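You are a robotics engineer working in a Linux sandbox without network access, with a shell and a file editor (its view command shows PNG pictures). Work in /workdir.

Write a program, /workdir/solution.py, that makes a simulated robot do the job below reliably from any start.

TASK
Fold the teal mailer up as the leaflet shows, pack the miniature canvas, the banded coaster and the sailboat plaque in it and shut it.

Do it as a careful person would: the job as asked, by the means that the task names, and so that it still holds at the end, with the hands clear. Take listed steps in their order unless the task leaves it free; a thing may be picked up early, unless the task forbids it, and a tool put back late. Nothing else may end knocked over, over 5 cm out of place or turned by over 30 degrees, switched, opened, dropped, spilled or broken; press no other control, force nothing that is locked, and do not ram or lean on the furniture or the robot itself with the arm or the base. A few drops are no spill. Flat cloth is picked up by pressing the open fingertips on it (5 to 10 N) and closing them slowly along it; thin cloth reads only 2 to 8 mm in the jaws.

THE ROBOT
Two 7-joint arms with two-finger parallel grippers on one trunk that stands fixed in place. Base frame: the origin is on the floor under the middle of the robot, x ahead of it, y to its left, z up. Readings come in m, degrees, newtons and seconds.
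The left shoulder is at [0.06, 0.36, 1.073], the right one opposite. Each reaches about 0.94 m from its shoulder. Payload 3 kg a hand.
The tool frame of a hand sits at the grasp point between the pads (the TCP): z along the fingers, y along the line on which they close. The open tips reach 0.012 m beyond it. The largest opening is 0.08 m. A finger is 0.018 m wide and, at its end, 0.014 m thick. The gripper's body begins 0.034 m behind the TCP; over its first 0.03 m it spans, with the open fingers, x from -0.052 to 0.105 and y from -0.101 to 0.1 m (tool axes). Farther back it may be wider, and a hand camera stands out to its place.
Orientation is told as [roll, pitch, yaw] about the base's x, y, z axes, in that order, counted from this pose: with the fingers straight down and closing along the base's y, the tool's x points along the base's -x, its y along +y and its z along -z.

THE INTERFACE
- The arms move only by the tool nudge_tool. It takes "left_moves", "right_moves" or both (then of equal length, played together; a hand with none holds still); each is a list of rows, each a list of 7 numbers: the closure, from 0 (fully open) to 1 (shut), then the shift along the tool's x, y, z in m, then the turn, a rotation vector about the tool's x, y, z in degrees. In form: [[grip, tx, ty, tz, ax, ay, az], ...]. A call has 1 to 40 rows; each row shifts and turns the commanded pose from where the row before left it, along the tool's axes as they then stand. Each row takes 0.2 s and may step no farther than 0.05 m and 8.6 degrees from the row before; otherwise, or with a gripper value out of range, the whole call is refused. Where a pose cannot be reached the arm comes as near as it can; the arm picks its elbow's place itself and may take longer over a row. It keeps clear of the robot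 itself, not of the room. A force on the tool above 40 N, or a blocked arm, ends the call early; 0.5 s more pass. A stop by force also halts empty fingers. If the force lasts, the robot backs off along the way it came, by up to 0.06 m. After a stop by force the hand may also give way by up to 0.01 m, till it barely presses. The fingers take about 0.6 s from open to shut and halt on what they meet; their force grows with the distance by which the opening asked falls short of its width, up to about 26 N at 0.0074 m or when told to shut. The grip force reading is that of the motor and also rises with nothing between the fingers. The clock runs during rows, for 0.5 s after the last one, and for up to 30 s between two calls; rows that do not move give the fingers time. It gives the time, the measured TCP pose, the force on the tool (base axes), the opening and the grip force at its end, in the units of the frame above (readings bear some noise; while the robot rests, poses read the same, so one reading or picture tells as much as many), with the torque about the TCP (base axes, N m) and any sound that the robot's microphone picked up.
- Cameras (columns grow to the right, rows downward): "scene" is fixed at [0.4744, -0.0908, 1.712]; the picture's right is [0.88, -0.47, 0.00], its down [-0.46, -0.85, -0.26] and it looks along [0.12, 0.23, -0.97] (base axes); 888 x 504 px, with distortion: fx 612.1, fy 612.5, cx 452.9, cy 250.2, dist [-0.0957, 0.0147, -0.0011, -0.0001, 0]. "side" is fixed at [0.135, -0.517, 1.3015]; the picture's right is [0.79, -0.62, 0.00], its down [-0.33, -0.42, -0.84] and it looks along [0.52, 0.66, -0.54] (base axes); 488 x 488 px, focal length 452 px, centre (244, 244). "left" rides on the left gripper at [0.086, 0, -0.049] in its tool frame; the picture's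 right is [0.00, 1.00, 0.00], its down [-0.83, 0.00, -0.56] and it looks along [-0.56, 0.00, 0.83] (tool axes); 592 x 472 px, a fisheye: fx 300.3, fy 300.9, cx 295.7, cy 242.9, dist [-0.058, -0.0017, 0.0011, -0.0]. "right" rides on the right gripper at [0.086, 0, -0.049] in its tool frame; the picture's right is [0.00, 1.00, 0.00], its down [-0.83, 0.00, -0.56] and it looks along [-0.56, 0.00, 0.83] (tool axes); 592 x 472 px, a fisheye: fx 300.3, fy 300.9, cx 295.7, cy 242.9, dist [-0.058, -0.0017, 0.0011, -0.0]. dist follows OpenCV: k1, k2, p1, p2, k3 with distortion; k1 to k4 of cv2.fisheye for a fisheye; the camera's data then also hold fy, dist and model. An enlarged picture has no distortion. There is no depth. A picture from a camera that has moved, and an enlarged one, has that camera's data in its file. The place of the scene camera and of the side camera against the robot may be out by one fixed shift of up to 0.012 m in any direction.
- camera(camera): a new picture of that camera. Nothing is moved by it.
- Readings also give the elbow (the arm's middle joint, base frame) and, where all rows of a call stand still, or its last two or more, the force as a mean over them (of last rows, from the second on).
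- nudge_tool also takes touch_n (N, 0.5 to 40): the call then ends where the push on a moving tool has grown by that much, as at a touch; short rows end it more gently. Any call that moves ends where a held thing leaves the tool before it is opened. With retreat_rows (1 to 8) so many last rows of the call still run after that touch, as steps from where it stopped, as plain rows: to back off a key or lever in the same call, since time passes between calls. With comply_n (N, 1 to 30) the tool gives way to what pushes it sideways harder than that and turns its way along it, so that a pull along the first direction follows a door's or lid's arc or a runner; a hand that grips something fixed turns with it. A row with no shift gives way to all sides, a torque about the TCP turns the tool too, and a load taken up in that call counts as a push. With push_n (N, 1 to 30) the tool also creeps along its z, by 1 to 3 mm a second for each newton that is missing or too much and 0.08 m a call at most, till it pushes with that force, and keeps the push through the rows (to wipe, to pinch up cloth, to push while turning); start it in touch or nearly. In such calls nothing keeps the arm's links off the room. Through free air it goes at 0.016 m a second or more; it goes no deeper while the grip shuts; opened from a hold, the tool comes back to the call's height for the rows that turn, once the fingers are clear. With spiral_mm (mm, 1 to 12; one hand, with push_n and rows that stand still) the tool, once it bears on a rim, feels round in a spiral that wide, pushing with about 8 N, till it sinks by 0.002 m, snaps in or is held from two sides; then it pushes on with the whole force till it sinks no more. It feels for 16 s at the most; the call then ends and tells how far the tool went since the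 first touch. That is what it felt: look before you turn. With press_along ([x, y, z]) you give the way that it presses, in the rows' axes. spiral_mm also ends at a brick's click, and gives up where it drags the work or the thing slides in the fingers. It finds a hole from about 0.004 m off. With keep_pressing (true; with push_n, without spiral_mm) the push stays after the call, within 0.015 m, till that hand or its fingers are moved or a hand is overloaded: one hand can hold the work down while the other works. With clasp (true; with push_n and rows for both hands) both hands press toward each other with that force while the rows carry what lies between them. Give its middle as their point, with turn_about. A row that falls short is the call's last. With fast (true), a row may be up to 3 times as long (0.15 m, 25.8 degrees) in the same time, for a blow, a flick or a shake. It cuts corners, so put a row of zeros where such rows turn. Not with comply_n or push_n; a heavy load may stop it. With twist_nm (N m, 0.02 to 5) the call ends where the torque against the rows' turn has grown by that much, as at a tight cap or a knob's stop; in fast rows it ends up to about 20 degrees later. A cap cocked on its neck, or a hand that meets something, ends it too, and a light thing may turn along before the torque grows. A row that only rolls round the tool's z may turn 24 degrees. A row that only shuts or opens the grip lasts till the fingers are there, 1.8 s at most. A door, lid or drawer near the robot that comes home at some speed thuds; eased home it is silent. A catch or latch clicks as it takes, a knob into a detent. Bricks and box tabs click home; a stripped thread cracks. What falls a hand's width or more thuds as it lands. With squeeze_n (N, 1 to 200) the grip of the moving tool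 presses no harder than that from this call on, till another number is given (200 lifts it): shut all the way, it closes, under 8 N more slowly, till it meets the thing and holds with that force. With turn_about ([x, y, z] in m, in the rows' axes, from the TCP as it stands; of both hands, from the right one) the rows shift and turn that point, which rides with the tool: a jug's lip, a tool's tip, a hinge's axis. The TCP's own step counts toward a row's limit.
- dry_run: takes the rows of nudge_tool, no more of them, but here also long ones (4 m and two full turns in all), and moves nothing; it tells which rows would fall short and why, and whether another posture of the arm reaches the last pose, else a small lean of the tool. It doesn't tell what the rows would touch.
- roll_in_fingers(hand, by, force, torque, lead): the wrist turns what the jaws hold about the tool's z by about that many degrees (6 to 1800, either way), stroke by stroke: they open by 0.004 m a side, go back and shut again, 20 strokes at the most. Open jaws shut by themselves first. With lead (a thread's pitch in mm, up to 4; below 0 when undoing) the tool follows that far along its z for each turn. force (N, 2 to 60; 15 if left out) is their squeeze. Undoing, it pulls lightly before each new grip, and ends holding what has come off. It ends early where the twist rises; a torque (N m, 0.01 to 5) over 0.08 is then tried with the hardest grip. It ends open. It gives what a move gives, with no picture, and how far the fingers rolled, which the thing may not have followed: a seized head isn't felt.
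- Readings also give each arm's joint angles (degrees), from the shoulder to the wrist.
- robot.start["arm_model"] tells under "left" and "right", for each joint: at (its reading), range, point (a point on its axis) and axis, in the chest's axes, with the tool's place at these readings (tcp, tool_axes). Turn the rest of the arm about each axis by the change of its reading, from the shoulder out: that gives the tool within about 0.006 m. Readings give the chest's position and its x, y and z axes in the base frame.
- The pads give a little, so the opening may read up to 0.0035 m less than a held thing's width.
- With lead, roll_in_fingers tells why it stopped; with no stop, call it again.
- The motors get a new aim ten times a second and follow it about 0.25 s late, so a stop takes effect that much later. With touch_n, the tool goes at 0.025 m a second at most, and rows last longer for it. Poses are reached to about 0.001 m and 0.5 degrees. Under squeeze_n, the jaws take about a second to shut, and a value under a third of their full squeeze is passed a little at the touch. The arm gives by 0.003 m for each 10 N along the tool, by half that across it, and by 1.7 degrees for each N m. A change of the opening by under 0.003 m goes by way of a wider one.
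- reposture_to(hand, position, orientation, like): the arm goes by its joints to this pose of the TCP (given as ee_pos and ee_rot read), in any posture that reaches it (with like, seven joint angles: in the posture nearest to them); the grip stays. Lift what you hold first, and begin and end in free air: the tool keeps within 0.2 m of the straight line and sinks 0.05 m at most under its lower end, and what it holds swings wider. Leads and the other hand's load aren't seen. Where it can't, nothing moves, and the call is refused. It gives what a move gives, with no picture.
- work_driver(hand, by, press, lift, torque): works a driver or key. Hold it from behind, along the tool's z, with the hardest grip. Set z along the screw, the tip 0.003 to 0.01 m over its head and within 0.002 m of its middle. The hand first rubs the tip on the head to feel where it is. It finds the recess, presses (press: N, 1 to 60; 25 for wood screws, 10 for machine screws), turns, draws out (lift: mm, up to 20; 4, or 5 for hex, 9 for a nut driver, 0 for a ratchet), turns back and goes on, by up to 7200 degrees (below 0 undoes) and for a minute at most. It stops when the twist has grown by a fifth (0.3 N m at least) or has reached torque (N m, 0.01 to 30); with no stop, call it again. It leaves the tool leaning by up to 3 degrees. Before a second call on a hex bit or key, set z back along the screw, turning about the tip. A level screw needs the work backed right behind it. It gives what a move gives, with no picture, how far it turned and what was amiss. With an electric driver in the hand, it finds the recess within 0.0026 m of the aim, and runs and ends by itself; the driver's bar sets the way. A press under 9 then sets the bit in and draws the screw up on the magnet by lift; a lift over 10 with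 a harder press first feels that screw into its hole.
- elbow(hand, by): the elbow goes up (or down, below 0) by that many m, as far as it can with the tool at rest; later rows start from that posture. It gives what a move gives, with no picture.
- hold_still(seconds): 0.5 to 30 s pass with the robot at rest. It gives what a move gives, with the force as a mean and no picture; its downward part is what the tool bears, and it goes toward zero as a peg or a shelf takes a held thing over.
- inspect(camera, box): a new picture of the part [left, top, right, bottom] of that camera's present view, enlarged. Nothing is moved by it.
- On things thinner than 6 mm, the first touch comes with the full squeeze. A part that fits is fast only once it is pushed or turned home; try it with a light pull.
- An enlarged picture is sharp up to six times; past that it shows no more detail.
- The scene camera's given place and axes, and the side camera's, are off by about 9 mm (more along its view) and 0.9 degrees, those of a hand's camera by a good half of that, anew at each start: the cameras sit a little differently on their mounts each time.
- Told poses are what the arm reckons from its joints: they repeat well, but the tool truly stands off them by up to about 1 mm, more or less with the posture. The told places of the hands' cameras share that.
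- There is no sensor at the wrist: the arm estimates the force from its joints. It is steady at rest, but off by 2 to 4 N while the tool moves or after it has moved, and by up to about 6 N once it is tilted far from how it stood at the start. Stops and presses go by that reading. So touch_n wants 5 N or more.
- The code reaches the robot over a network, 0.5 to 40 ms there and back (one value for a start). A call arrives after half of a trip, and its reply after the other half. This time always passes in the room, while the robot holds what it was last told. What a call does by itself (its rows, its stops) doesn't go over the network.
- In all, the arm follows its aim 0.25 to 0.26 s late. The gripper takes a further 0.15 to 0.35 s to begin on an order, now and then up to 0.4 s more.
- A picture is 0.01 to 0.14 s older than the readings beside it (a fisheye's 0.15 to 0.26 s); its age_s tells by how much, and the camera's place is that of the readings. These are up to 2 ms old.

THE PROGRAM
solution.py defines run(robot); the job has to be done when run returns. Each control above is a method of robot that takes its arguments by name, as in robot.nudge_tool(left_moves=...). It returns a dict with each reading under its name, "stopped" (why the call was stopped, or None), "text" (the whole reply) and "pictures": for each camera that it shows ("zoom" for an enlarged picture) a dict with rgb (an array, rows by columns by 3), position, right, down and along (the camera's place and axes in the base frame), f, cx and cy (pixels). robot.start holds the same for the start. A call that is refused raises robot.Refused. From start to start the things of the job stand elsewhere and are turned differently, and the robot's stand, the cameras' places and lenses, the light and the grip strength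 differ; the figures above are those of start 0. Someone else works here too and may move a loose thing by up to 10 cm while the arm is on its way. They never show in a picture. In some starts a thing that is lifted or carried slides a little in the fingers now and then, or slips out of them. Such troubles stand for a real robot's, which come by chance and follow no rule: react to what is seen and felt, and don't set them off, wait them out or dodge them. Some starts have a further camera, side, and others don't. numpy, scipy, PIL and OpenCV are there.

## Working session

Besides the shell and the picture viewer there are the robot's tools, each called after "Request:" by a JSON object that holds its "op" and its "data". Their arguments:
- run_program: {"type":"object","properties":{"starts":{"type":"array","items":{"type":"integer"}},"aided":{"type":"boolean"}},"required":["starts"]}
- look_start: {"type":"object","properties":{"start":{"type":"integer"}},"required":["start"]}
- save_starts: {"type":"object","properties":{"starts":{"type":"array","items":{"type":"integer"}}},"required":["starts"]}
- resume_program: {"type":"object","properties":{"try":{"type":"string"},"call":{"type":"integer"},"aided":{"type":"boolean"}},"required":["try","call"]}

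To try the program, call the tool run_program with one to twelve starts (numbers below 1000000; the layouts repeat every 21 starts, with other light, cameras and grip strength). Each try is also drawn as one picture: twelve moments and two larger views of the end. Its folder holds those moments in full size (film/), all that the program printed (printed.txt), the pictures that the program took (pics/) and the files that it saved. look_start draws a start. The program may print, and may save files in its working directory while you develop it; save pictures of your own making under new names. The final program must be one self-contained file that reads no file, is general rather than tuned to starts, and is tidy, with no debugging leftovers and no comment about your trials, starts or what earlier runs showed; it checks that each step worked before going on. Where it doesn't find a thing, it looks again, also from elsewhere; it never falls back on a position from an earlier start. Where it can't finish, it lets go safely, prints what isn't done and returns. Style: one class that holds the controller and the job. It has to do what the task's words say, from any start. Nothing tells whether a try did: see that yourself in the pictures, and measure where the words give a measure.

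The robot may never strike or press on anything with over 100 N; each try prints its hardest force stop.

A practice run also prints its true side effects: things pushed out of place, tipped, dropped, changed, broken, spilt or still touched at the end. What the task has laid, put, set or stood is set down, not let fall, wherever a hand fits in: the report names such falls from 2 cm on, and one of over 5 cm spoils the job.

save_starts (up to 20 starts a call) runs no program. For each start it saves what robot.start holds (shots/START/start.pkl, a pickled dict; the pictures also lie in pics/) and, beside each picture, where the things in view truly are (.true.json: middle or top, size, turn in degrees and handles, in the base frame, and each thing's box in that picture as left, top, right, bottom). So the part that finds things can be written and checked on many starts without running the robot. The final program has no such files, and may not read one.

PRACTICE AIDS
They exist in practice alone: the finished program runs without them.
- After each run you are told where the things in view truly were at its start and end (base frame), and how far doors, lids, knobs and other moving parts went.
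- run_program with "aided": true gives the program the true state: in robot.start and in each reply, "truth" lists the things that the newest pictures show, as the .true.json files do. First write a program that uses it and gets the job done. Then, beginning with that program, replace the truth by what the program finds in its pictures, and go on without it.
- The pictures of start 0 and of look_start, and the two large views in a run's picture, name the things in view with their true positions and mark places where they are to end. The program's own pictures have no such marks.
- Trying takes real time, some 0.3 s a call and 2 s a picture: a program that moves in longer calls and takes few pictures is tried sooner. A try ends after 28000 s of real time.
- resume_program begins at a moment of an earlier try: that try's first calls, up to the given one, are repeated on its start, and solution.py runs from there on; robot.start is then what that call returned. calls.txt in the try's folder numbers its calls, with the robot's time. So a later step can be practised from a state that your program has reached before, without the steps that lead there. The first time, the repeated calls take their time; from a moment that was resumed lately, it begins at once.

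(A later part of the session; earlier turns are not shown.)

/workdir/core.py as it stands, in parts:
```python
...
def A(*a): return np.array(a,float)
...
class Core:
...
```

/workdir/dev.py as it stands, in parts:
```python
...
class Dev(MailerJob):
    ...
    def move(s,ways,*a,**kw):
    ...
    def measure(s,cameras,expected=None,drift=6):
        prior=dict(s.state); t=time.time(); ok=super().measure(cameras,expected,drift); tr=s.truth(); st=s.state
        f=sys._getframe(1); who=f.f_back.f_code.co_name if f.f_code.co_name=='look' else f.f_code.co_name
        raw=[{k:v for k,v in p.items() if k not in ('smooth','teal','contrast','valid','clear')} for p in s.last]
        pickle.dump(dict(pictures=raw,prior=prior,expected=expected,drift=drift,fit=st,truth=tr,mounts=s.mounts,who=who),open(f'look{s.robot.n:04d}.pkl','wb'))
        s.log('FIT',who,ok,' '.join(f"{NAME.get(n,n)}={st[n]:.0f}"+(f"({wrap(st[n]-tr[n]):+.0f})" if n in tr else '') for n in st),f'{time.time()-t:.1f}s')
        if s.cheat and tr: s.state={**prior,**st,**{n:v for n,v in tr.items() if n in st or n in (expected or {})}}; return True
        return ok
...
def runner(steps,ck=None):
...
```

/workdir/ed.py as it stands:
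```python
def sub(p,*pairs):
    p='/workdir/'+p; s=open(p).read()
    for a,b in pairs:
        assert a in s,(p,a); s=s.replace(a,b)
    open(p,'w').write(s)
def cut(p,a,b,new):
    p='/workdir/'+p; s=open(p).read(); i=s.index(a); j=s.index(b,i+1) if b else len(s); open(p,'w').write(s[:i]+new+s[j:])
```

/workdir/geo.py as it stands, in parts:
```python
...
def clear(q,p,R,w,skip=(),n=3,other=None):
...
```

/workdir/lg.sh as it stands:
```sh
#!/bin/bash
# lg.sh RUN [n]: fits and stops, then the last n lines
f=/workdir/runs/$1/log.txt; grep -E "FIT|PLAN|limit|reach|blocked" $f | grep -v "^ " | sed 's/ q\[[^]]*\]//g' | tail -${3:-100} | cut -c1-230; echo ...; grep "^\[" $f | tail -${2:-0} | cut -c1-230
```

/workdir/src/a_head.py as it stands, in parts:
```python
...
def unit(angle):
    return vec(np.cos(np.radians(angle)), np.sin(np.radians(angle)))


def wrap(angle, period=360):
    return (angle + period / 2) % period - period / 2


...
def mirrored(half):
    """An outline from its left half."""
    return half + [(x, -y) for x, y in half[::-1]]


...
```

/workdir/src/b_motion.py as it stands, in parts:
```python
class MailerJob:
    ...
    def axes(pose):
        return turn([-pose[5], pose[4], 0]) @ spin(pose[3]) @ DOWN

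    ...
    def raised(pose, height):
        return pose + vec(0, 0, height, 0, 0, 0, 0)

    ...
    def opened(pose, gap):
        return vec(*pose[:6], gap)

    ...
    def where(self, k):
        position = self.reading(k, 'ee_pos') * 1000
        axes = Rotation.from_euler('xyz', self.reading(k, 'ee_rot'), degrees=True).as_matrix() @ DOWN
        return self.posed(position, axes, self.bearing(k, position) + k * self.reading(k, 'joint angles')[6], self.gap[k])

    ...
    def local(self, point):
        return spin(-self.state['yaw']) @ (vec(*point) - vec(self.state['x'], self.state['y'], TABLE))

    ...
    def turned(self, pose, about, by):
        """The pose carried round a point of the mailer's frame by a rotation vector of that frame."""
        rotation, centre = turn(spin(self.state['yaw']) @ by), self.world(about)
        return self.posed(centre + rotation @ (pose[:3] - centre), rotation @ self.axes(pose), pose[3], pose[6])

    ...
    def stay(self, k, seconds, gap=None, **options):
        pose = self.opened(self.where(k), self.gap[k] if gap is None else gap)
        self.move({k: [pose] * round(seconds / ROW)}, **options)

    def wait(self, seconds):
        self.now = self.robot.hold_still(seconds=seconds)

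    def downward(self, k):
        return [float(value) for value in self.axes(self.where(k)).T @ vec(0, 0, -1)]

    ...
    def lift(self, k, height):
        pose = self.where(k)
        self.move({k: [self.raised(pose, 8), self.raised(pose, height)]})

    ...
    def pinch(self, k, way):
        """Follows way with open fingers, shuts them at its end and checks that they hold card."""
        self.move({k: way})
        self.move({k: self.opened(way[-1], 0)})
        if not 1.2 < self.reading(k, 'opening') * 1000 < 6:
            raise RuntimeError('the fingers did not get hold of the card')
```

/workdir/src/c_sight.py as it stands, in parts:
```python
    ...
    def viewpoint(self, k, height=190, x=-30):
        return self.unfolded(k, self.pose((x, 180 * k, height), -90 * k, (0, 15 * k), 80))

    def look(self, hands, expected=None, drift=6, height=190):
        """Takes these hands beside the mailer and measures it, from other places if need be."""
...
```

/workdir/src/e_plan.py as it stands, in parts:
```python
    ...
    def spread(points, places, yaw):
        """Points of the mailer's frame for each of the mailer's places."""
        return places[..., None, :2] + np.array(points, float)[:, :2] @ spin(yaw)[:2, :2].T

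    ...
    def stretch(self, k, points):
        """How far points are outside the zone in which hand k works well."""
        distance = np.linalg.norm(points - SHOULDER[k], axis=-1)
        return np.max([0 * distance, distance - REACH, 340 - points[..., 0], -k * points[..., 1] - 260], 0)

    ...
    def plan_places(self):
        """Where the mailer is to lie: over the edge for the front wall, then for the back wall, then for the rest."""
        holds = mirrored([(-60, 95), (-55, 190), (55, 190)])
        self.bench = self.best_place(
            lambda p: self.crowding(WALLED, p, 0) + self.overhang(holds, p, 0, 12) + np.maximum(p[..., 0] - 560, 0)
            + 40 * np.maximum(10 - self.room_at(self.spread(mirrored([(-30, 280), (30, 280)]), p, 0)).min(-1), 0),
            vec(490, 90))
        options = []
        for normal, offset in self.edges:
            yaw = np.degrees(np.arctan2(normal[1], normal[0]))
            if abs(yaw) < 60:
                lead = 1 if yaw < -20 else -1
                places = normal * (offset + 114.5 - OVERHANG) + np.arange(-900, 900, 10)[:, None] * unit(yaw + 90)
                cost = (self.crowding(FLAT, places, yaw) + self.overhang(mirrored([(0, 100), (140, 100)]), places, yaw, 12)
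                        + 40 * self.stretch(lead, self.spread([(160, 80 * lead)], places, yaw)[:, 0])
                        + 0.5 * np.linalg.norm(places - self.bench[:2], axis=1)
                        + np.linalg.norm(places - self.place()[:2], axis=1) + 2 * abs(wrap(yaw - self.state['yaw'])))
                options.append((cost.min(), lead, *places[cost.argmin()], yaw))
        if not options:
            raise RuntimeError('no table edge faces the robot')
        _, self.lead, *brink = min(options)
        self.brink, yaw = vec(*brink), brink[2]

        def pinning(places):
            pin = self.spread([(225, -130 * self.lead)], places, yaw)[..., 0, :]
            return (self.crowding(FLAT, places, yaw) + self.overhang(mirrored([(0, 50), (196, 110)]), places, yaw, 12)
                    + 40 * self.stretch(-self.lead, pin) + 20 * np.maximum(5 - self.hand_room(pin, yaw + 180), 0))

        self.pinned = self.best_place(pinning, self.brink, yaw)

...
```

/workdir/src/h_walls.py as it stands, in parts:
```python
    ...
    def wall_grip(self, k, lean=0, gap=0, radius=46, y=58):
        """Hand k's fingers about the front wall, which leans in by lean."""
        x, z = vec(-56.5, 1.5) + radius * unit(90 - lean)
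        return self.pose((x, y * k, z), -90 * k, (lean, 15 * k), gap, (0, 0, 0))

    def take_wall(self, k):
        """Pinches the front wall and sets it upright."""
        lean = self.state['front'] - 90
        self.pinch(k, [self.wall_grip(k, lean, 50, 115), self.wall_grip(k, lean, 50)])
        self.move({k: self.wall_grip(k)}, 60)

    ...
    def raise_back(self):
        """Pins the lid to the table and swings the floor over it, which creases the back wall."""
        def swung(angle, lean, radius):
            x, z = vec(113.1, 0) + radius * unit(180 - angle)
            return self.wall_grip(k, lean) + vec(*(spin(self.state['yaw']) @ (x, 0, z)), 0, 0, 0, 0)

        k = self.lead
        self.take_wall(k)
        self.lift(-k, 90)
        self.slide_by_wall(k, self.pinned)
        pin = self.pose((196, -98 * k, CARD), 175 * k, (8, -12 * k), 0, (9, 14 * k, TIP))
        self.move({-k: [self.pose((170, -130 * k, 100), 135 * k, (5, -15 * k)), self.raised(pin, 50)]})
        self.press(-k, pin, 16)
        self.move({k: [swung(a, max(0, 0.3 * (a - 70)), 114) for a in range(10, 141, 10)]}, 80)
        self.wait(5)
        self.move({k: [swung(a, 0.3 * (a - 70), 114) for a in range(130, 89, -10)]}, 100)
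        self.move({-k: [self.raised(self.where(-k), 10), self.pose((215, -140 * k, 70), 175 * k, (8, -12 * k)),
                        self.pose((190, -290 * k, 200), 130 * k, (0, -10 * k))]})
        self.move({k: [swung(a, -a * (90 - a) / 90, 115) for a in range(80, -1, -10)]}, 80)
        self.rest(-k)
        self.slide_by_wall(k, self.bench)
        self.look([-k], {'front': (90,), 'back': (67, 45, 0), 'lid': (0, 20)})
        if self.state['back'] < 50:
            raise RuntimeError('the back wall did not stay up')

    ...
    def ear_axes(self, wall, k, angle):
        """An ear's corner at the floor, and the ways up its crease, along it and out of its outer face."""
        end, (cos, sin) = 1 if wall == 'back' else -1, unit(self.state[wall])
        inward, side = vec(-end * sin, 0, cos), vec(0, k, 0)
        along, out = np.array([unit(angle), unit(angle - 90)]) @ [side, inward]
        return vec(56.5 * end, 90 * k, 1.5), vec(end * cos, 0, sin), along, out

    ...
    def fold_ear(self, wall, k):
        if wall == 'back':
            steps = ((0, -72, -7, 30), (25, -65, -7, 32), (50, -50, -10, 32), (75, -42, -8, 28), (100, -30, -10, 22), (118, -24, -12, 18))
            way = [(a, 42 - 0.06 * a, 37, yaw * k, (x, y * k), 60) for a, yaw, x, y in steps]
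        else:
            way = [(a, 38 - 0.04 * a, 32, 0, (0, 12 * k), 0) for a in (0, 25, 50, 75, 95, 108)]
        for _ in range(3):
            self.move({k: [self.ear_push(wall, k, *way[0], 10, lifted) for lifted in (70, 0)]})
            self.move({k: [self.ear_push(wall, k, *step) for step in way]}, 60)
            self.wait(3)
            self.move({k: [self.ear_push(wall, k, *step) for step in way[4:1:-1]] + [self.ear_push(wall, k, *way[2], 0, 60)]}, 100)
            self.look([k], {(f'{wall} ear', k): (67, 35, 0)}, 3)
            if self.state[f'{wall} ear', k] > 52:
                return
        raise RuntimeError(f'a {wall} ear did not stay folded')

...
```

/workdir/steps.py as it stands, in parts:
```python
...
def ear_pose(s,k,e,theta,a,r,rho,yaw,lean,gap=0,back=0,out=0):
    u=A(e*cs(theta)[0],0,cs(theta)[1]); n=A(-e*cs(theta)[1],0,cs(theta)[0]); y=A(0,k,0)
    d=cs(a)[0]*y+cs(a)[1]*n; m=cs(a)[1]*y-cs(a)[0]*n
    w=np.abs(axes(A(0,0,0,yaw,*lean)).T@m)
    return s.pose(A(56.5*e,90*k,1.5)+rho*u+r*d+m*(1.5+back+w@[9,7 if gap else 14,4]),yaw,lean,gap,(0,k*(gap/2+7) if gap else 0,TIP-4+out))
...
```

Request:
{"op": "run_program", "data": {"starts": [11,15], "aided": true}}

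```text
start 11: the program ran to its end; ended at 215 s after 134 calls; force stops 0; side effects: none; picture: runs/097_start11/film.png
truly, at the start (base frame, m): teal mailer middle [0.391, 0.138, 0.741], turned -91.0 degrees; miniature canvas middle [0.67, -0.128, 0.748], turned -156.0 degrees; teal mailer inside top [0.395, 0.138, 0.743], turned -91.0 degrees; banded coaster middle [0.64, -0.042, 0.748], turned 84.0 degrees; sailboat plaque middle [0.455, -0.146, 0.749], turned 91.0 degrees; teal mailer left back ear middle [0.478, 0.251, 0.741], turned to 0.0 degrees (shut 90.0, open 0.0); teal mailer left lid wing middle [0.564, 0.238, 0.741], turned to 0.0 degrees (shut 90.0, open 0.0); teal mailer left wall top middle [0.394, 0.293, 0.741], turned to 0.0 degrees (shut 90.0, open 0.0); teal mailer left outer wall middle [0.394, 0.261, 0.741], turned to -0.0 degrees (shut 90.0, open 0.0); teal mailer left inner wall middle [0.395, 0.325, 0.741], turned to 0.0 degrees (shut 90.0, open 0.0); teal mailer back wall middle [0.476, 0.136, 0.741], turned to -0.0 degrees (shut 90.0, open 0.0); teal mailer lid middle [0.56, 0.134, 0.741], turned to -0.0 degrees (shut 90.0, open 0.0); holed disc middle [0.535, 0.459, 0.75], turned -90.0 degrees; teal mailer tuck flap middle [0.64, 0.132, 0.741], turned to -0.0 degrees (shut 90.0, open 0.0); top knob middle [0.37, 0.464, 0.76], turned -90.0 degrees; teal mailer left front ear middle [0.309, 0.255, 0.741], turned to -0.0 degrees (shut 90.0, open 0.0)
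truly, at the end (base frame, m): teal mailer middle [0.477, 0.125, 0.742], turned -88.0 degrees; miniature canvas middle [0.67, -0.128, 0.748], turned -156.0 degrees; teal mailer inside top [0.481, 0.125, 0.743], turned -88.0 degrees; banded coaster middle [0.64, -0.042, 0.748], turned 84.0 degrees; sailboat plaque middle [0.455, -0.146, 0.749], turned 91.0 degrees; teal mailer right lid wing middle [0.579, 0.024, 0.847], turned to 0.4 degrees (shut 90.0, open 0.0); teal mailer left lid wing middle [0.573, 0.231, 0.847], turned to -0.1 degrees (shut 90.0, open 0.0); teal mailer right front ear middle [0.439, 0.02, 0.772], turned to 54.5 degrees (shut 90.0, open 0.0); teal mailer left front ear middle [0.435, 0.226, 0.772], turned to 61.6 degrees (shut 90.0, open 0.0); teal mailer right back ear middle [0.526, 0.026, 0.776], turned to 65.5 degrees (shut 90.0, open 0.0); teal mailer left back ear middle [0.521, 0.226, 0.776], turned to 66.7 degrees (shut 90.0, open 0.0); teal mailer right inner wall middle [0.482, -0.062, 0.742], turned to 0.4 degrees (shut 90.0, open 0.0); teal mailer left inner wall middle [0.472, 0.312, 0.742], turned to 0.6 degrees (shut 90.0, open 0.0); teal mailer right wall top middle [0.481, -0.03, 0.742], turned to -0.4 degrees (shut 90.0, open 0.0); teal mailer left wall top middle [0.473, 0.28, 0.742], turned to -0.5 degrees (shut 90.0, open 0.0); teal mailer right outer wall middle [0.48, 0.003, 0.742], turned to 0.0 degrees (shut 90.0, open 0.0)
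truly, parts that move: teal mailer left back ear turns from 90 (shut) to 0 (open) degrees: 0 at the start, -0.2 to 119.3 on the way, 66.7 at the end; teal mailer left lid wing turns from 90 (shut) to 0 (open) degrees: 0 at the start, -0.1 to 0.1 on the way, -0.1 at the end; teal mailer left wall top turns from 90 (shut) to 0 (open) degrees: 0 at the start, -0.8 to 0.3 on the way, -0.5 at the end; teal mailer left outer wall turns from 90 (shut) to 0 (open) degrees: -0 at the start, -1.3 to 2.2 on the way, 0.1 at the end; teal mailer left inner wall turns from 90 (shut) to 0 (open) degrees: 0 at the start, 0 to 0.9 on the way, 0.6 at the end; teal mailer back wall turns from 90 (shut) to 0 (open) degrees: -0 at the start, -0 to 86 on the way, 66.8 at the end; teal mailer lid turns from 90 (shut) to 0 (open) degrees: -0 at the start, -0 to 2.8 on the way, 2.8 at the end; teal mailer tuck flap turns from 90 (shut) to 0 (open) degrees: -0 at the start, -0 to 0.1 on the way, 0.1 at the end
OK 215

start 15: the program ran to its end; ended at 96 s after 59 calls; force stops 0; side effects: mailer front is still touched; mailer right dust is still touched; picture: runs/097_start15/film.png
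truly, at the start (base frame, m): teal mailer middle [0.627, 0.126, 0.741], turned -135.0 degrees; miniature canvas middle [0.643, -0.197, 0.748], turned -137.0 degrees; teal mailer inside top [0.63, 0.124, 0.743], turned -135.0 degrees; banded coaster middle [0.539, -0.149, 0.748], turned 45.0 degrees; sailboat plaque middle [0.46, -0.086, 0.749], turned 117.0 degrees; teal mailer front wall middle [0.567, 0.187, 0.741], turned to 0.0 degrees (shut 90.0, open 0.0); teal mailer left front ear middle [0.648, 0.267, 0.741], turned to -0.0 degrees (shut 90.0, open 0.0); teal mailer left outer wall middle [0.713, 0.213, 0.741], turned to -0.0 degrees (shut 90.0, open 0.0); teal mailer right front ear middle [0.486, 0.104, 0.741], turned to -0.0 degrees (shut 90.0, open 0.0); teal mailer left wall top middle [0.736, 0.236, 0.741], turned to 0.0 degrees (shut 90.0, open 0.0); teal mailer left inner wall middle [0.759, 0.259, 0.741], turned to 0.0 degrees (shut 90.0, open 0.0); teal mailer right outer wall middle [0.541, 0.04, 0.741], turned to -0.0 degrees (shut 90.0, open 0.0); teal mailer back wall middle [0.688, 0.066, 0.741], turned to -0.0 degrees (shut 90.0, open 0.0); teal mailer right lid wing middle [0.675, -0.067, 0.741], turned to 0.0 degrees (shut 90.0, open 0.0); teal mailer left back ear middle [0.768, 0.148, 0.741], turned to 0.0 degrees (shut 90.0, open 0.0); teal mailer right wall top middle [0.518, 0.017, 0.741], turned to 0.0 degrees (shut 90.0, open 0.0)
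truly, at the end (base frame, m): teal mailer middle [0.665, 0.087, 0.79], turned -136.0 degrees; miniature canvas middle [0.643, -0.197, 0.748], turned -137.0 degrees; teal mailer inside top [0.664, 0.088, 0.786], turned -136.0 degrees; banded coaster middle [0.539, -0.149, 0.748], turned 45.0 degrees; sailboat plaque middle [0.46, -0.086, 0.749], turned 117.0 degrees; teal mailer right lid wing middle [0.648, -0.044, 0.741], turned to 0.1 degrees (shut 90.0, open 0.0); teal mailer left front ear middle [0.773, 0.14, 0.864], turned to -1.3 degrees (shut 90.0, open 0.0); teal mailer front wall middle [0.691, 0.06, 0.865], turned to -16.0 degrees (shut 90.0, open 0.0); teal mailer lid middle [0.722, 0.028, 0.741], turned to 0.5 degrees (shut 90.0, open 0.0); teal mailer tuck flap middle [0.777, -0.03, 0.742], turned to 0.2 degrees (shut 90.0, open 0.0); teal mailer right back ear middle [0.58, 0.01, 0.742], turned to 0.2 degrees (shut 90.0, open 0.0); teal mailer right outer wall middle [0.576, 0.003, 0.79], turned to 0.1 degrees (shut 90.0, open 0.0); teal mailer left outer wall middle [0.753, 0.172, 0.79], turned to 0.1 degrees (shut 90.0, open 0.0); teal mailer right wall top middle [0.553, -0.02, 0.79], turned to 0.3 degrees (shut 90.0, open 0.0); teal mailer right front ear middle [0.608, -0.019, 0.864], turned to -1.3 degrees (shut 90.0, open 0.0); teal mailer back wall middle [0.664, 0.088, 0.742], turned to 121.9 degrees (shut 90.0, open 0.0)
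truly, parts that move: teal mailer front wall turns from 90 (shut) to 0 (open) degrees: 0 at the start, -16 to 134.9 on the way, -16 at the end; teal mailer left front ear turns from 90 (shut) to 0 (open) degrees: -0 at the start, -1.3 to -0 on the way, -1.3 at the end; teal mailer left outer wall turns from 90 (shut) to 0 (open) degrees: -0 at the start, -0 to 0.1 on the way, 0.1 at the end; teal mailer right front ear turns from 90 (shut) to 0 (open) degrees: -0 at the start, -1.3 to 0.2 on the way, -1.3 at the end; teal mailer left wall top turns from 90 (shut) to 0 (open) degrees: 0 at the start, 0 to 0 on the way, -0 at the end; teal mailer left inner wall turns from 90 (shut) to 0 (open) degrees: 0 at the start, 0 to 0 on the way, -0 at the end; teal mailer right outer wall turns from 90 (shut) to 0 (open) degrees: -0 at the start, -0 to 0.1 on the way, 0.1 at the end; teal mailer back wall turns from 90 (shut) to 0 (open) degrees: -0 at the start, -0 to 121.9 on the way, 121.9 at the end
FAILED raise_back 96 Blocked('a pose was out of reach')
```

```bash
cd /workdir; ./lg.sh 097_start11 2; ./lg.sh 097_start15 2
```

```text
[24 #20] PLAN [389.3335 137.0447  -1.2795] [366.5 140.    0. ] [370. 140.   0.] [470. 120.   0.]
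[54 #39] FIT raise_front True x=368(-1) y=140(-2) yaw=2(-0) F=-0 4.9s
[72 #49] FIT raise_front True x=374(-1) y=140(-1) yaw=3(+0) F=80(-0) 4.4s
[116 #69] FIT raise_back True x=467(-0) y=122(-1) yaw=0(+0) F=90(+0) B=66(-0) lid=3(+0) 5.2s
[140 #82] FIT crease_front True x=467(-1) y=122(-1) yaw=0(+0) F=82(+0) B=65(-1) lid=4 3.8s
[154 #90] FIT fold_ear True x=467(-1) y=122(-1) yaw=0(+0) F=82(+0) B=65(-1) lid=4 eRB=68 4.0s
[169 #98] FIT fold_ear True x=475(-0) y=125(-0) yaw=2(+0) F=80(+0) B=66(-1) lid=4 eRB=68 eRF=68(+14) 3.8s
[174 #104] FIT fold_ears True x=474(-1) y=124(-1) yaw=2(+0) F=79 B=66 lid=3 eRB=68(+2) eRF=54(-1) 4.6s
[182 #112] FIT fold_ears True x=474(-1) y=124(-1) yaw=2(+0) F=79(-0) B=66(-0) lid=3 eRB=66(+0) eRF=53(-1) 3.6s
[195 #120] FIT fold_ear True x=474(-1) y=124(-1) yaw=2(+0) F=80(+0) B=66(-1) lid=4 eRB=66(+0) eRF=54(-1) eLB=67(+0) 3.9s
[211 #128] FIT fold_ear True x=477(-0) y=124(-1) yaw=2(-0) F=81(-0) B=67(-0) lid=3 eRB=65(-0) eRF=53(-1) eLB=67(-0) eLF=71(+9) 4.4s
[215 #134] FIT fold_ears True x=477(-0) y=124(-1) yaw=2(-0) F=81 B=66 lid=4 eRB=66(+0) eRF=54(-1) eLB=67(+0) eLF=63(+1) 4.1s
...
[215 #134] FIT fold_ears True x=477(-0) y=124(-1) yaw=2(-0) F=81 B=66 lid=4 eRB=66(+0) eRF=54(-1) eLB=67(+0) eLF=63(+1) 4.1s
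[215 #134] CHECKPOINT fold_ears 134 {'x': 477, 'y': 125, 'yaw': 2, 'Lt': 0, 'Li': 1, 'Ro': 0, 'Rt': 0, 'Ri': 0, 'eLF': 62, 'eLB': 67, 'eRF': 54, 'eRB': 66, 'wL': 0, 'wR': 0}
[24 #20] PLAN [626.3267 126.9374 -44.7999] [598.4313 151.1019 -45.    ] [600. 150. -45.] [670.  80.   0.]
[56 #39] FIT raise_front True x=598(-1) y=153(+1) yaw=-47(+0) F=3 5.8s
[74 #49] FIT raise_front True x=607(-1) y=149(+1) yaw=-50(+1) F=78(-0) 4.2s
[96 #59]   raise_back<<module> |L [131 55 130] F[0 2 5] op2.7 left hand out of reach: row 26 (row 26: the arm is stretched; short by 0.011 m and 2.0 degrees)
dev.Blocked: a pose was out of reach
...
[96 #59]   raise_back<<module> |L [131 55 130] F[0 2 5] op2.7 q[ 18 74 6 26 1 102 -114] left hand out of reach: row 26 (row 26: the arm is stretched; short by 0.011 m and 2.0 degrees)
[96 #59] Traceback (most recent call last):
```

```bash
cd /workdir; grep -E "#(8[3-6]|9[1-5])\]" runs/097_start11/log.txt | cut -c1-130;  grep -h "eF\|eB" runs/054_start11/printed.txt | sed 's/ q\[[^]]*\]//' | cut -c1-130 | tail -8
```

```text
[142 #83]   fold_ear<fold_ears |R [ 55 -119 25] F[-1 0 -2] op59.9 q[ -3 43 40 129 28 -5 -76]
[144 #84]   fold_ear<fold_ears |R [ 23 -51 54] F[-2 -1 -1] op60.2 q[ 50 32 0 124 44 3 -18]
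[150 #86]   fold_ear<fold_ears |R [ 12 -132 99] F[-2 1 -3] op59.9 q[-16 34 58 139 48 -8 -69]
[158 #91]   fold_ear<fold_ears |R [ -83 -128 26] F[-1 2 0] op0.0 q[ 23 26 20 144 1 4 41]
[160 #92]   fold_ear<fold_ears |R [ -23 -100 36] F[ -4 -15 3] op0.0 q[ 22 30 20 133 0 11 39]
[165 #94]   fold_ear<fold_ears |R [ -46 -134 90] F[-1 0 -2] op0.0 q[ 14 17 27 142 5 15 35]
[168 #95]   look<fold_ear |R [ -30 -180 189] F[ 0 0 -1] op79.8 q[-11 -3 49 145 29 31 -77]
[94] eB held |R [ 23 -51 54] F[-3 0 -2] op60.5 | eRB=118 M[0, 0, 1] 0/0
[96] eB set |R [ 13 -132 99] F[-2 0 -2] op60.5 | eRB=66 M[0, 0, 2] 0/0
[105] eF held |R [-22 -90 34] F[-2 -2 -1] op0.0 | F=88 Ro=-2 eRF=127 M[8, 5, 4] 3/1
[106] eF set |R [ -45 -127 91] F[-1 0 -1] op0.0 | eRF=71 M[8, 5, 2] 2/0
[124] eB held |L [22 52 54] F[-3 0 0] op59.9 | F=79 B=69 eLB=116 M[0, 0, 2] 0/0
[126] eB set |L [ 12 131 99] F[-3 -2 0] op59.9 | eLB=65 M[0, 0, 2] 0/0
[135] eF held |L [-26 90 37] F[-2 1 1] op0.0 | F=87 Ro=2 eLF=125 M[2, 0, 4] -1/2
[137] eF set |L [-48 126 92] F[-2 0 0] op0.0 | F=78 Ro=-0 eLF=70 M[2, 0, 2] -1/0
```

```bash
cd /workdir; python3 - <<'E'
from ed import *
sub('src/e_plan.py',("40 * self.stretch(lead, self.spread([(160, 80 * lead)], places, yaw)[:, 0])","40 * self.stretch(-lead, self.spread([(94, -140 * lead)], places, yaw)[:, 0])"),
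("pin = self.spread([(225, -130 * self.lead)], places, yaw)[..., 0, :]","pin, swing = np.moveaxis(self.spread([(215, -130 * self.lead), (160, 100 * self.lead)], places, yaw), -2, 0)"),
("+ 40 * self.stretch(-self.lead, pin) + 20 *","+ 40 * (self.stretch(-self.lead, pin) + self.stretch(self.lead, swing))\n                    + 20 *"),
("mirrored([(0, 50), (196, 110)])","mirrored([(-20, 50), (196, 110)])"))
sub('src/h_walls.py',("max(0, 0.3 * (a - 70))","max(0, 0.15 * (a - 70))"),("swung(a, 0.3 * (a - 70)","swung(a, 0.15 * (a - 70)"),
("(a, 38 - 0.04 * a, 32, 0, (0, 12 * k), 0) for a in (0, 25, 50, 75, 95, 108)","(a, 39 - 0.05 * a, 22, 0, (-12, 12 * k), 0) for a in (0, 25, 50, 75, 95, 110)"))
sub('dev.py',("""+(f"({wrap(st[n]-tr[n]):+.0f})" if n in tr else '') for n in st),f'{time.time()-t:.1f}s')""","""+(f"({wrap(st[n]-tr[n]):+.0f})" if n in tr and abs(wrap(st[n]-tr[n]))>1.5 else '') for n in st if n in ('x','y','yaw') or n in (expected or {}) or abs(st[n]-prior[n])>2.5 or n in tr and abs(st[n]-tr[n])>2.5))"""))
E
python3 t.py 5 15 18 19 4 10 | cut -c1-140
cat > src/i_sides.py <<'E'

    # ------------------------------------------------------------------ side walls

    def rolled(self, pose, k, angle):
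        """The pose carried along as side k of the mailer is tipped up."""
        return self.turned(pose, (0, -93 * k, 0), (angle * k, 0, 0))

    def flap_grip(self, k, outer, inner, gap=0, out=0):
        """Hand k's fingers about the end of the inner wall; outer and inner are the two walls' slopes."""
        y, z = vec(93.3, 1.5) + 58 * unit(outer) + 6.8 * unit((outer + inner) / 2) + (48 + out) * unit(inner)
        return self.pose((0, y * k, z), 0, (0, (90 - inner) * k), gap, (0, 0, 0))

    def raise_side(self, k):
        """The other hand tips the mailer, so that hand k can pinch side k's flap and carry it upright."""
        tip = 16
        self.take_wall(-k)
        hold = self.wall_grip(-k)
        near, at = [self.rolled(self.flap_grip(k, 0, 16, 60, out), k, tip) for out in (45, 0)]
        self.move({k: self.raised(near, 30), -k: self.rolled(hold, k, tip)}, 120)
        self.move({k: near}, 80)
        self.move({k: at}, 80)
        self.pinch(k, [at])
        steps = ((15, 38, 9), (30, 55, 0), (50, 72, 0), (70, 85, 0), (88, 92, 0))
        self.move({k: [self.rolled(self.flap_grip(k, outer, inner), k, tip) for outer, inner, tip in steps],
                   -k: [self.rolled(hold, k, tip) for _, _, tip in steps]}, 60)
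        self.wait(3)
        self.move({k: [self.flap_grip(k, 70, 75), self.flap_grip(k, 55, 58)]}, 60)
        self.move({k: self.flap_grip(k, 55, 58, 40)})
        self.move({k: self.flap_grip(k, 50, 55, 50, 45)}, 60)

    def roll_over(self, k):
        """One finger pushes the inner wall over the ears, the other one then holds the outer wall up."""
        def leading(y, z, gap=50):
            return self.pose((0, y * k, z), 0, (-6, 30 * k), gap, (0, -k * (gap / 2 + 14), TIP))

        self.move({k: [leading(215, 105), leading(200, 58)]})
        for pose in (leading(165, 68), leading(130, 84), leading(95, 92), leading(68, 86), leading(48, 70, 42),
                     self.outer_pad(k, 42, 9, 38)):
            self.move({k: pose}, 60)

    def outer_pad(self, k, height, lean, gap):
        return self.pose((0, 96 * k, height), 0, (-5, lean * k), gap, (0, k * gap / 2, TIP))

    def hold_back_wall(self, k):
        """A fingertip on the top edge of side k's back ear draws the back wall upright and holds it."""
        def ear_top(angle, up=0):
            corner, _, _, _ = self.ear_axes('back', k, 0)
            cos, sin = unit(self.state['back ear', k])
            x, z = 47.3 * unit(angle) + 41 * sin * unit(angle + 90)
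            return self.pose(corner + (x, 41 * cos * k, z + up), 0, (-27, 22 * k))

        start = self.state['back']
        self.move({k: [ear_top(start, 50), ear_top(start, 8)]}, 100)
        if not self.move({k: ear_top(start, -8)}, 8, touch_n=5):
            raise RuntimeError('the finger missed the ear')
        touch = self.where(k) - ear_top(start)
        angles = [start] * 3 + list(np.linspace(start, 90, 6)[1:]) + [90] * 4
        self.move({k: [touch + ear_top(angle) for angle in angles]}, 25,
                  push_n=8, press_along=self.downward(k), keep_pressing=True)

    def latch(self, k):
        """Squeezes the doubled wall and presses it down with the palm till its tabs click into the slots."""
        self.stay(k, 1, 0, squeeze_n=200)
        self.stay(k, 1.2, squeeze_n=7)
        for force in (22, 26, 30):
            self.stay(k, 3, push_n=force)
            if 'click' in self.now['text']:
                break
        self.move({k: [self.opened(self.raised(self.where(k), 3), 30)] * 2}, squeeze_n=200)
        self.lift(k, 70)

    def fold_side(self, k):
        def astride(height, gap):
            return self.pose((0, 90 * k, height), 0, (-3, 0), gap)

        first = ('outer', -k) not in self.state
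        self.raise_side(k)
        self.state.update({'front': 90, ('rim', k): 4, ('inner', k): 3})
        self.move({k: self.viewpoint(k)})
        self.look([k], {('outer', k): (50, 25)}, 4)
        self.roll_over(k)
        self.state.update({('outer', k): 88, ('rim', k): 70, ('inner', k): 75, ('front ear', k): 90, ('back ear', k): 90})
        if first:
            self.move({-k: [self.wall_grip(-k, -5, 40)] * 2 + [self.wall_grip(-k, -5, 40, 125)]})
            self.look([-k], {'back': (self.state['back'], 80), ('rim', k): (70,), ('inner', k): (75,)}, 4)
            self.hold_back_wall(-k)
        for pose in (self.outer_pad(k, 44, 4, 26), astride(44, 20), astride(24, 20)):
            self.move({k: pose}, 25)
        if first:
            self.stay(k, 1, 0)
            self.lift(-k, 60)
        else:
            self.move({-k: [self.wall_grip(-k, 0, 40)] * 2 + [self.wall_grip(-k, 0, 40, 125)]})
        self.latch(k)
        self.state.update({'front': 87, 'back': 83, ('outer', k): 90, ('rim', k): 83, ('inner', k): 97})
        self.look([1, -1], {('outer', k): (90, 60), ('rim', k): (83, 55), ('inner', k): (97, 60)})
        if self.state['outer', k] < 84:
            raise RuntimeError('a side wall did not latch')
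E
grep -v "^#" runs/077_start11/solution.py | tail -16 | cut -c1-260; ls runs | grep -E "07[3-7]"
cat > solution.py <<'E'
import sys; sys.path.insert(0,'/workdir')
import dev
run=dev.runner(['survey','clear_way','slide_to_brink','raise_front','raise_back','crease_front','fold_ears','fold_side(-1)','fold_side(1)'])
E
python3 -c "import dev"
```

```text
5 0.92 0.93:4 0.76:3 0.86:1 [619. 107. -44.] [580.  140.  -44.5] [670.  10.   0.] ['coaster', 'plaque']
15 0.96 0.93:5 0.75:5 0.86:5 [599. 155. -44.] [590.  150.  -44.5] [670.  80.   0.] []
18 0.94 0.92:0 0.00:- 0.84:2 [635. 189. -44.] [610.  210.  -44.5] [640.  50.   0.] ['plaque', 'canvas']
19 0.95 0.89:9 0.79:9 0.86:8 [576. 120.   0.] [550. 120.   0.] [570. 120.   0.] []
4 0.93 0.86:2 0.75:3 0.86:2 [366. 170.   0.] [370. 170.   0.] [500. 100.   0.] []
10 0.90 0.89:3 0.78:2 0.86:3 [364. 160.   0.] [420. 190.   0.] [440. 160.   0.] ['coaster']
import sys; sys.path.insert(0,'/workdir')
from steps import *
@guarded
def run(s):
    s.cam('scene'); s.cam('left'); s.cam('right'); s.truth_frame(); k=1; h,o=L,R; s.joints=False; s.gap[h]=38
    def rep(r):
        s.cam(h); a=np.cumsum([s.ang('RL'[k>0]+x) for x in 'oti']); t=A(93.3,1.5)+58*cs(a[0])+6.8*cs(a[1])+58.95*cs(a[2])
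        print(s.tip(h).round(),r[h+'_gripper_force'],r[h+'_opening'],np.round(r[h+'_wrist_force']),[s.ang('RL'[k>0]+x) for x in 'oti'],t.round(1).tolist(),'click' in r['text'])
    pad=lambda y,z,lean,gap:s.pose((0,y*k,z),0,(-4,lean*k),gap,(0,k*gap/2,TIP)); P=lambda z,gap:s.pose((0,90*k,z),0,(-3,0),gap)
    for p in (pad(96,44,4,26),pad(96,44,0,17),pad(96,44,0,12)): rep(s.move({h:[p,p]},25))
    s.move({o:hold_front(s,-k,0,40)})
    rep(s.move({h:[P(44,0)]*8}))
    rep(s.move({h:[P(44,20)]*2}))
    rep(s.move({h:[P(24,20)]},25))
    for i in range(2): rep(s.move({h:[P(24,0)]*8}))
    latch(s,k)
073_start11
074_start11
075_start11
076_start11
077_start11
```

Request:
{"op": "run_program", "data": {"starts": [11,15], "aided": true}}

```text
start 11: the program ran to its end; ended at 163 s after 92 calls; force stops 1, the hardest at 40 N; side effects: mailer right front ear is still touched; mailer left inner is still touched; picture: runs/098_start11/film.png
truly, at the start (base frame, m): teal mailer middle [0.391, 0.138, 0.741], turned -91.0 degrees; miniature canvas middle [0.67, -0.128, 0.748], turned -156.0 degrees; teal mailer inside top [0.395, 0.138, 0.743], turned -91.0 degrees; banded coaster middle [0.64, -0.042, 0.748], turned 84.0 degrees; sailboat plaque middle [0.455, -0.146, 0.749], turned 91.0 degrees; teal mailer left back ear middle [0.478, 0.251, 0.741], turned to 0.0 degrees (shut 90.0, open 0.0); teal mailer left lid wing middle [0.564, 0.238, 0.741], turned to 0.0 degrees (shut 90.0, open 0.0); teal mailer left wall top middle [0.394, 0.293, 0.741], turned to 0.0 degrees (shut 90.0, open 0.0); teal mailer left outer wall middle [0.394, 0.261, 0.741], turned to -0.0 degrees (shut 90.0, open 0.0); teal mailer left inner wall middle [0.395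, 0.325, 0.741], turned to 0.0 degrees (shut 90.0, open 0.0); teal mailer back wall middle [0.476, 0.136, 0.741], turned to -0.0 degrees (shut 90.0, open 0.0); teal mailer lid middle [0.56, 0.134, 0.741], turned to -0.0 degrees (shut 90.0, open 0.0); holed disc middle [0.535, 0.459, 0.75], turned -90.0 degrees; teal mailer tuck flap middle [0.64, 0.132, 0.741], turned to -0.0 degrees (shut 90.0, open 0.0); top knob middle [0.37, 0.464, 0.76], turned -90.0 degrees; teal mailer left front ear middle [0.309, 0.255, 0.741], turned to -0.0 degrees (shut 90.0, open 0.0)
truly, at the end (base frame, m): teal mailer middle [0.474, 0.131, 0.742], turned -89.0 degrees; miniature canvas middle [0.67, -0.128, 0.748], turned -156.0 degrees; teal mailer inside top [0.478, 0.131, 0.743], turned -89.0 degrees; banded coaster middle [0.64, -0.042, 0.748], turned 84.0 degrees; sailboat plaque middle [0.455, -0.146, 0.749], turned 91.0 degrees; teal mailer left wall top middle [0.471, 0.286, 0.742], turned to -0.4 degrees (shut 90.0, open 0.0); teal mailer right front ear middle [0.442, 0.035, 0.771], turned to 77.2 degrees (shut 90.0, open 0.0); teal mailer left inner wall middle [0.471, 0.318, 0.741], turned to 0.4 degrees (shut 90.0, open 0.0); teal mailer left outer wall middle [0.472, 0.254, 0.742], turned to 0.0 degrees (shut 90.0, open 0.0); teal mailer right outer wall middle [0.476, 0.009, 0.742], turned to 0.3 degrees (shut 90.0, open 0.0); teal mailer right wall top middle [0.477, -0.024, 0.742], turned to 0.3 degrees (shut 90.0, open 0.0); teal mailer left front ear middle [0.413, 0.245, 0.769], turned to -0.8 degrees (shut 90.0, open 0.0); teal mailer right back ear middle [0.523, 0.032, 0.776], turned to 66.2 degrees (shut 90.0, open 0.0); teal mailer left back ear middle [0.54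, 0.247, 0.767], turned to 0.1 degrees (shut 90.0, open 0.0); teal mailer right inner wall middle [0.478, -0.055, 0.742], turned to 0.3 degrees (shut 90.0, open 0.0); teal mailer front wall middle [0.416, 0.13, 0.77], turned to 85.8 degrees (shut 90.0, open 0.0)
truly, parts that move: teal mailer left back ear turns from 90 (shut) to 0 (open) degrees: 0 at the start, -0.2 to 0.1 on the way, 0.1 at the end; teal mailer left lid wing turns from 90 (shut) to 0 (open) degrees: 0 at the start, 0 to 0.1 on the way, -0 at the end; teal mailer left wall top turns from 90 (shut) to 0 (open) degrees: 0 at the start, -0.8 to 0.3 on the way, -0.4 at the end; teal mailer left outer wall turns from 90 (shut) to 0 (open) degrees: -0 at the start, -1.2 to 0.5 on the way, 0 at the end; teal mailer left inner wall turns from 90 (shut) to 0 (open) degrees: 0 at the start, 0 to 0.9 on the way, 0.4 at the end; teal mailer back wall turns from 90 (shut) to 0 (open) degrees: -0 at the start, -0 to 87 on the way, 66.7 at the end; teal mailer lid turns from 90 (shut) to 0 (open) degrees: -0 at the start, -0 to 3 on the way, 3 at the end; teal mailer tuck flap turns from 90 (shut) to 0 (open) degrees: -0 at the start, -0 to 0.2 on the way, 0.2 at the end
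FAILED fold_ears 163 Blocked('stopped in row 10 (left hand): the force on the tool passed its limit at 40 N (the readings are from after the stop); the commanded pose is now the measured one')

start 15: the program ran to its end; ended at 176 s after 99 calls; force stops 1, the hardest at 40 N; side effects: mailer right inner is still touched; picture: runs/098_start15/film.png
truly, at the start (base frame, m): teal mailer middle [0.627, 0.126, 0.741], turned -135.0 degrees; miniature canvas middle [0.643, -0.197, 0.748], turned -137.0 degrees; teal mailer inside top [0.63, 0.124, 0.743], turned -135.0 degrees; banded coaster middle [0.539, -0.149, 0.748], turned 45.0 degrees; sailboat plaque middle [0.46, -0.086, 0.749], turned 117.0 degrees; teal mailer front wall middle [0.567, 0.187, 0.741], turned to 0.0 degrees (shut 90.0, open 0.0); teal mailer left front ear middle [0.648, 0.267, 0.741], turned to -0.0 degrees (shut 90.0, open 0.0); teal mailer left outer wall middle [0.713, 0.213, 0.741], turned to -0.0 degrees (shut 90.0, open 0.0); teal mailer right front ear middle [0.486, 0.104, 0.741], turned to -0.0 degrees (shut 90.0, open 0.0); teal mailer left wall top middle [0.736, 0.236, 0.741], turned to 0.0 degrees (shut 90.0, open 0.0); teal mailer left inner wall middle [0.759, 0.259, 0.741], turned to 0.0 degrees (shut 90.0, open 0.0); teal mailer right outer wall middle [0.541, 0.04, 0.741], turned to -0.0 degrees (shut 90.0, open 0.0); teal mailer back wall middle [0.688, 0.066, 0.741], turned to -0.0 degrees (shut 90.0, open 0.0); teal mailer right lid wing middle [0.675, -0.067, 0.741], turned to 0.0 degrees (shut 90.0, open 0.0); teal mailer left back ear middle [0.768, 0.148, 0.741], turned to 0.0 degrees (shut 90.0, open 0.0); teal mailer right wall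 top middle [0.518, 0.017, 0.741], turned to 0.0 degrees (shut 90.0, open 0.0)
truly, at the end (base frame, m): teal mailer middle [0.678, 0.076, 0.742], turned -92.0 degrees; miniature canvas middle [0.643, -0.197, 0.748], turned -137.0 degrees; teal mailer inside top [0.682, 0.076, 0.743], turned -92.0 degrees; banded coaster middle [0.539, -0.149, 0.748], turned 45.0 degrees; sailboat plaque middle [0.46, -0.086, 0.749], turned 117.0 degrees; teal mailer right wall top middle [0.673, -0.079, 0.742], turned to -0.5 degrees (shut 90.0, open 0.0); teal mailer right inner wall middle [0.672, -0.11, 0.741], turned to 0.5 degrees (shut 90.0, open 0.0); teal mailer right outer wall middle [0.674, -0.046, 0.742], turned to 0.0 degrees (shut 90.0, open 0.0); teal mailer right front ear middle [0.611, -0.037, 0.768], turned to -1.0 degrees (shut 90.0, open 0.0); teal mailer right back ear middle [0.741, -0.04, 0.767], turned to 0.4 degrees (shut 90.0, open 0.0); teal mailer right lid wing middle [0.771, -0.03, 0.848], turned to -0.0 degrees (shut 90.0, open 0.0); teal mailer front wall middle [0.615, 0.078, 0.77], turned to 77.4 degrees (shut 90.0, open 0.0); teal mailer back wall middle [0.745, 0.074, 0.769], turned to 67.8 degrees (shut 90.0, open 0.0); teal mailer left lid wing middle [0.777, 0.177, 0.848], turned to 0.0 degrees (shut 90.0, open 0.0); teal mailer left front ear middle [0.639, 0.18, 0.773], turned to 60.0 degrees (shut 90.0, open 0.0); teal mailer left inner wall middle [0.683, 0.263, 0.742], turned to -0.0 degrees (shut 90.0, open 0.0)
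truly, parts that move: teal mailer front wall turns from 90 (shut) to 0 (open) degrees: 0 at the start, -37 to 139.9 on the way, 77.4 at the end; teal mailer left front ear turns from 90 (shut) to 0 (open) degrees: -0 at the start, -7.2 to 84.7 on the way, 60 at the end; teal mailer left outer wall turns from 90 (shut) to 0 (open) degrees: -0 at the start, -0.4 to 0.7 on the way, 0.1 at the end; teal mailer right front ear turns from 90 (shut) to 0 (open) degrees: -0 at the start, -7.2 to -0 on the way, -1 at the end; teal mailer left wall top turns from 90 (shut) to 0 (open) degrees: 0 at the start, 0 to 0 on the way, -0 at the end; teal mailer left inner wall turns from 90 (shut) to 0 (open) degrees: 0 at the start, 0 to 0 on the way, -0 at the end; teal mailer right outer wall turns from 90 (shut) to 0 (open) degrees: -0 at the start, -1.4 to 2.4 on the way, 0 at the end; teal mailer back wall turns from 90 (shut) to 0 (open) degrees: -0 at the start, -0 to 88.3 on the way, 67.8 at the end
FAILED fold_ears 176 Blocked('stopped in row 2 (right hand): the force on the tool passed its limit at 40 N (the readings are from after the stop); the commanded pose is now the measured one')
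```

```bash
cd /workdir; ./lg.sh 098_start11 3 14; ./lg.sh 098_start15 3 14
```

```text
[24 #20] PLAN [389.4186 137.164   -1.3016] [366.5 140.    0. ] [370. 140.   0.] [470. 120.   0.]
[55 #39] FIT raise_front True x=370 y=139 yaw=1 F=0
[73 #49] FIT raise_front True x=376 y=139 yaw=3 F=80
[119 #69] FIT raise_back True x=467 y=122 yaw=0 F=91 B=66 lid=3
[142 #82] FIT crease_front True x=467 y=122 yaw=-0 F=82
[156 #90] FIT fold_ear True x=467 y=122 yaw=-0 eRB=69
[163 #92]   fold_ear<fold_ears |R [ -24 -104 25] F[-1 -1 0] op0.0 stopped in row 10 (left hand): F passed its limit at 40 N (t
dev.Blocked: stopped in row 10 (left hand): the force on the tool passed its limit at 40 N (the readings are from after the stop); the commanded pose is now the measured one
...
[160 #91]   fold_ear<fold_ears |R [ -79 -129 17] F[-2 -1 0] op0.0 q[ 51 28 -7 147 -15 -11 61]
[163 #92]   fold_ear<fold_ears |R [ -24 -104 25] F[-1 -1 0] op0.0 q[ 42 30 0 137 -16 -5 58] stopped in row 10 (left hand): F passed its limit at 40 N (t
[163 #92] Traceback (most recent call last):
[24 #20] PLAN [626.2484 126.8684 -44.7736] [598.4313 151.1019 -45.    ] [590. 150. -45.] [670.  80.   0.]
[56 #39] FIT raise_front True x=600 y=151 yaw=-47 F=3
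[74 #49] FIT raise_front True x=607 y=148 yaw=-49 F=79
[121 #69] FIT raise_back True x=669 y=80 yaw=-0 F=90 B=67 lid=3
[146 #82] FIT crease_front True x=672 y=80 yaw=-0 F=81
[159 #90] FIT fold_ear True x=672 y=80 yaw=-0 eLB=67
[175 #98] FIT fold_ear True x=677(-2) y=76 yaw=-2 F=78 eLF=65(+5)
[176 #99]   lift<fold_ears |R [ 0 -167 5] F[0 0 0] op79.6 stopped in row 2 (right hand): F passed its limit at 40 N (t
dev.Blocked: stopped in row 2 (right hand): the force on the tool passed its limit at 40 N (the readings are from after the stop); the commanded pose is now the measured one
...
[175 #98] FIT fold_ear True x=677(-2) y=76 yaw=-2 F=78 eLF=65(+5)
[176 #99]   lift<fold_ears |R [ 0 -167 5] F[0 0 0] op79.6 q[ -8 53 31 100 -21 30 -60] stopped in row 2 (right hand): F passed its limit at 40 N (t
[176 #99] Traceback (most recent call last):
```

```bash
cd /workdir; ls runs/098_start11/film | tr '\n' ' '; sed -n 1,200p geo.py | grep -n "def \|BOX\|HANDP" | head -20; cat > t2.py <<'E'
from steps import *
import geo
s=Core.__new__(Core); s.c=A(0,0,TABLE); s.yaw=0
for lean,rho,r in (((0,-12),32,34),((-12,-12),22,35)):
  for a in (75,85,95,108):
    p=ear_pose(s,-1,-1,85,a,r,rho,0,lean); print(lean,a,(s.local(p[:3])+axes(p)@A(0,0,TIP)).round(),*[f"{x:.0f}:{b}/{c}" for x,b,c in geo.clear(dict(F=85,B=66,eRB=66,eRF=a),s.local(p[:3]),axes(p),0,skip=(),n=4)])
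E
python3 t2.py
```

```text
00_0s.png 01_14s.png 02_32s.png 03_44s.png 04_55s.png 05_69s.png 06_79s.png 07_101s.png 08_114s.png 09_126s.png 10_151s.png 11_163s.png 3:def _pan():
5:    def add(n,par,hp,ax,poly): P[n]=(par,A(*hp,1.5),A(*ax,0),np.array(poly,float))
21:def _pts(poly):
26:def fk(q):
32:def card(q): return {n:PTS[n]@R.T+t for n,(R,t) in fk(q).items()}
33:def boxes(w):
40:def sdf(P,p,R,w):
46:def hand_pts(p,R,w):
52:def clear(q,p,R,w,skip=(),n=3,other=None):
63:def ori(yaw,lx=0,ly=0):
(0, -12) 75 [ -31. -115.   32.] -1:neck+/eRF 1:tip+/eRF 9:root+/eRF 13:tip-/eRF
(0, -12) 85 [ -27. -109.   32.] -1:neck+/eRF 0:tip+/eRF 9:root+/eRF 14:tip-/eRF
(0, -12) 95 [ -24. -103.   33.] -1:neck+/eRF 0:tip+/eRF 9:root+/eRF 14:tip-/eRF
(0, -12) 108 [-22. -96.  33.] -1:neck+/eRF 1:tip+/eRF 10:root+/eRF 13:tip-/eRF
(-12, -12) 75 [ -28. -115.   22.] -1:root+/eRF 0:neck+/eRF 1:tip+/eRF 9:body/F
(-12, -12) 85 [ -24. -109.   23.] -3:root+/eRF -1:neck+/eRF 1:tip+/eRF 9:body/eRF
(-12, -12) 95 [ -21. -103.   23.] -3:root+/eRF -1:neck+/eRF 0:tip+/eRF 8:body/eRF
(-12, -12) 108 [-19. -96.  23.] -2:root+/eRF -2:neck+/eRF 1:tip+/eRF 8:body/eRF
```

```bash
cd /workdir; cat > t2.py <<'E'
from steps import *
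import geo
s=Core.__new__(Core); s.c=A(0,0,TABLE); s.yaw=0
for a,yaw,lx,ly in ((0,0,-24,6),(25,0,-22,14),(50,0,-16,21),(75,0,-7,24),(100,0,2,24),(120,0,9,22)):
    p=ear_pose(s,-1,-1,84,a,41-.04*a,36,yaw,(lx,-ly)); print(a,(s.local(p[:3])+axes(p)@A(0,0,TIP)).round(),*[f"{x:.0f}:{b}/{c}" for x,b,c in geo.clear(dict(F=84,B=66,eRB=66,eRF=a),s.local(p[:3]),axes(p),0,skip=(),n=5)])
E
python3 t2.py; sed -n 33,39p geo.py | cut -c1-420
```

```text
0 [ -70. -131.   32.] 0:tip-/eRF 1:tip+/eRF 6:neck+/eRF 9:neck-/eRF 15:root+/eRF
25 [ -56. -132.   34.] 1:tip+/eRF 4:neck+/eRF 6:tip-/eRF 16:neck-/eRF 17:root+/eRF
50 [ -41. -128.   36.] 1:tip+/eRF 6:neck+/eRF 10:tip-/eRF 18:root+/eRF 22:neck-/eRF
75 [ -28. -115.   37.] 1:tip+/eRF 6:neck+/eRF 12:tip-/eRF 18:root+/eRF 26:neck-/eRF
100 [-21. -99.  38.] 1:tip+/eRF 6:neck+/eRF 12:tip-/eRF 18:root+/eRF 27:neck-/eRF
120 [-21. -86.  38.] 1:tip+/eRF 9:neck+/eRF 11:tip-/eRF 20:small/eRB 21:root+/eRF
def boxes(w):
    b={'body':(-20,20,-101,101,-100,-34),'small':(-52,-28,-19,19,-85,-46),'cam':(69,106,-15,15,-73,-34),'stalk':(20,70,-6,6,-92,-58),'bulge':(-31,31,-90,90,-140,-90)}
    for s,n in ((1,'+'),(-1,'-')):
        b['tip'+n]=(-9,9,*sorted((s*w/2,s*(w/2+14))),-6,12.4)
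        b['neck'+n]=(-9.5,9.5,*sorted((s*(w/2+7),s*(w/2+20))),-20,-6)
        b['root'+n]=(-10.5,10.5,*sorted((s*(w/2+4),s*(w/2+26))),-34,-20)
    return {k:np.array(v,float).reshape(3,2) for k,v in b.items()}
```

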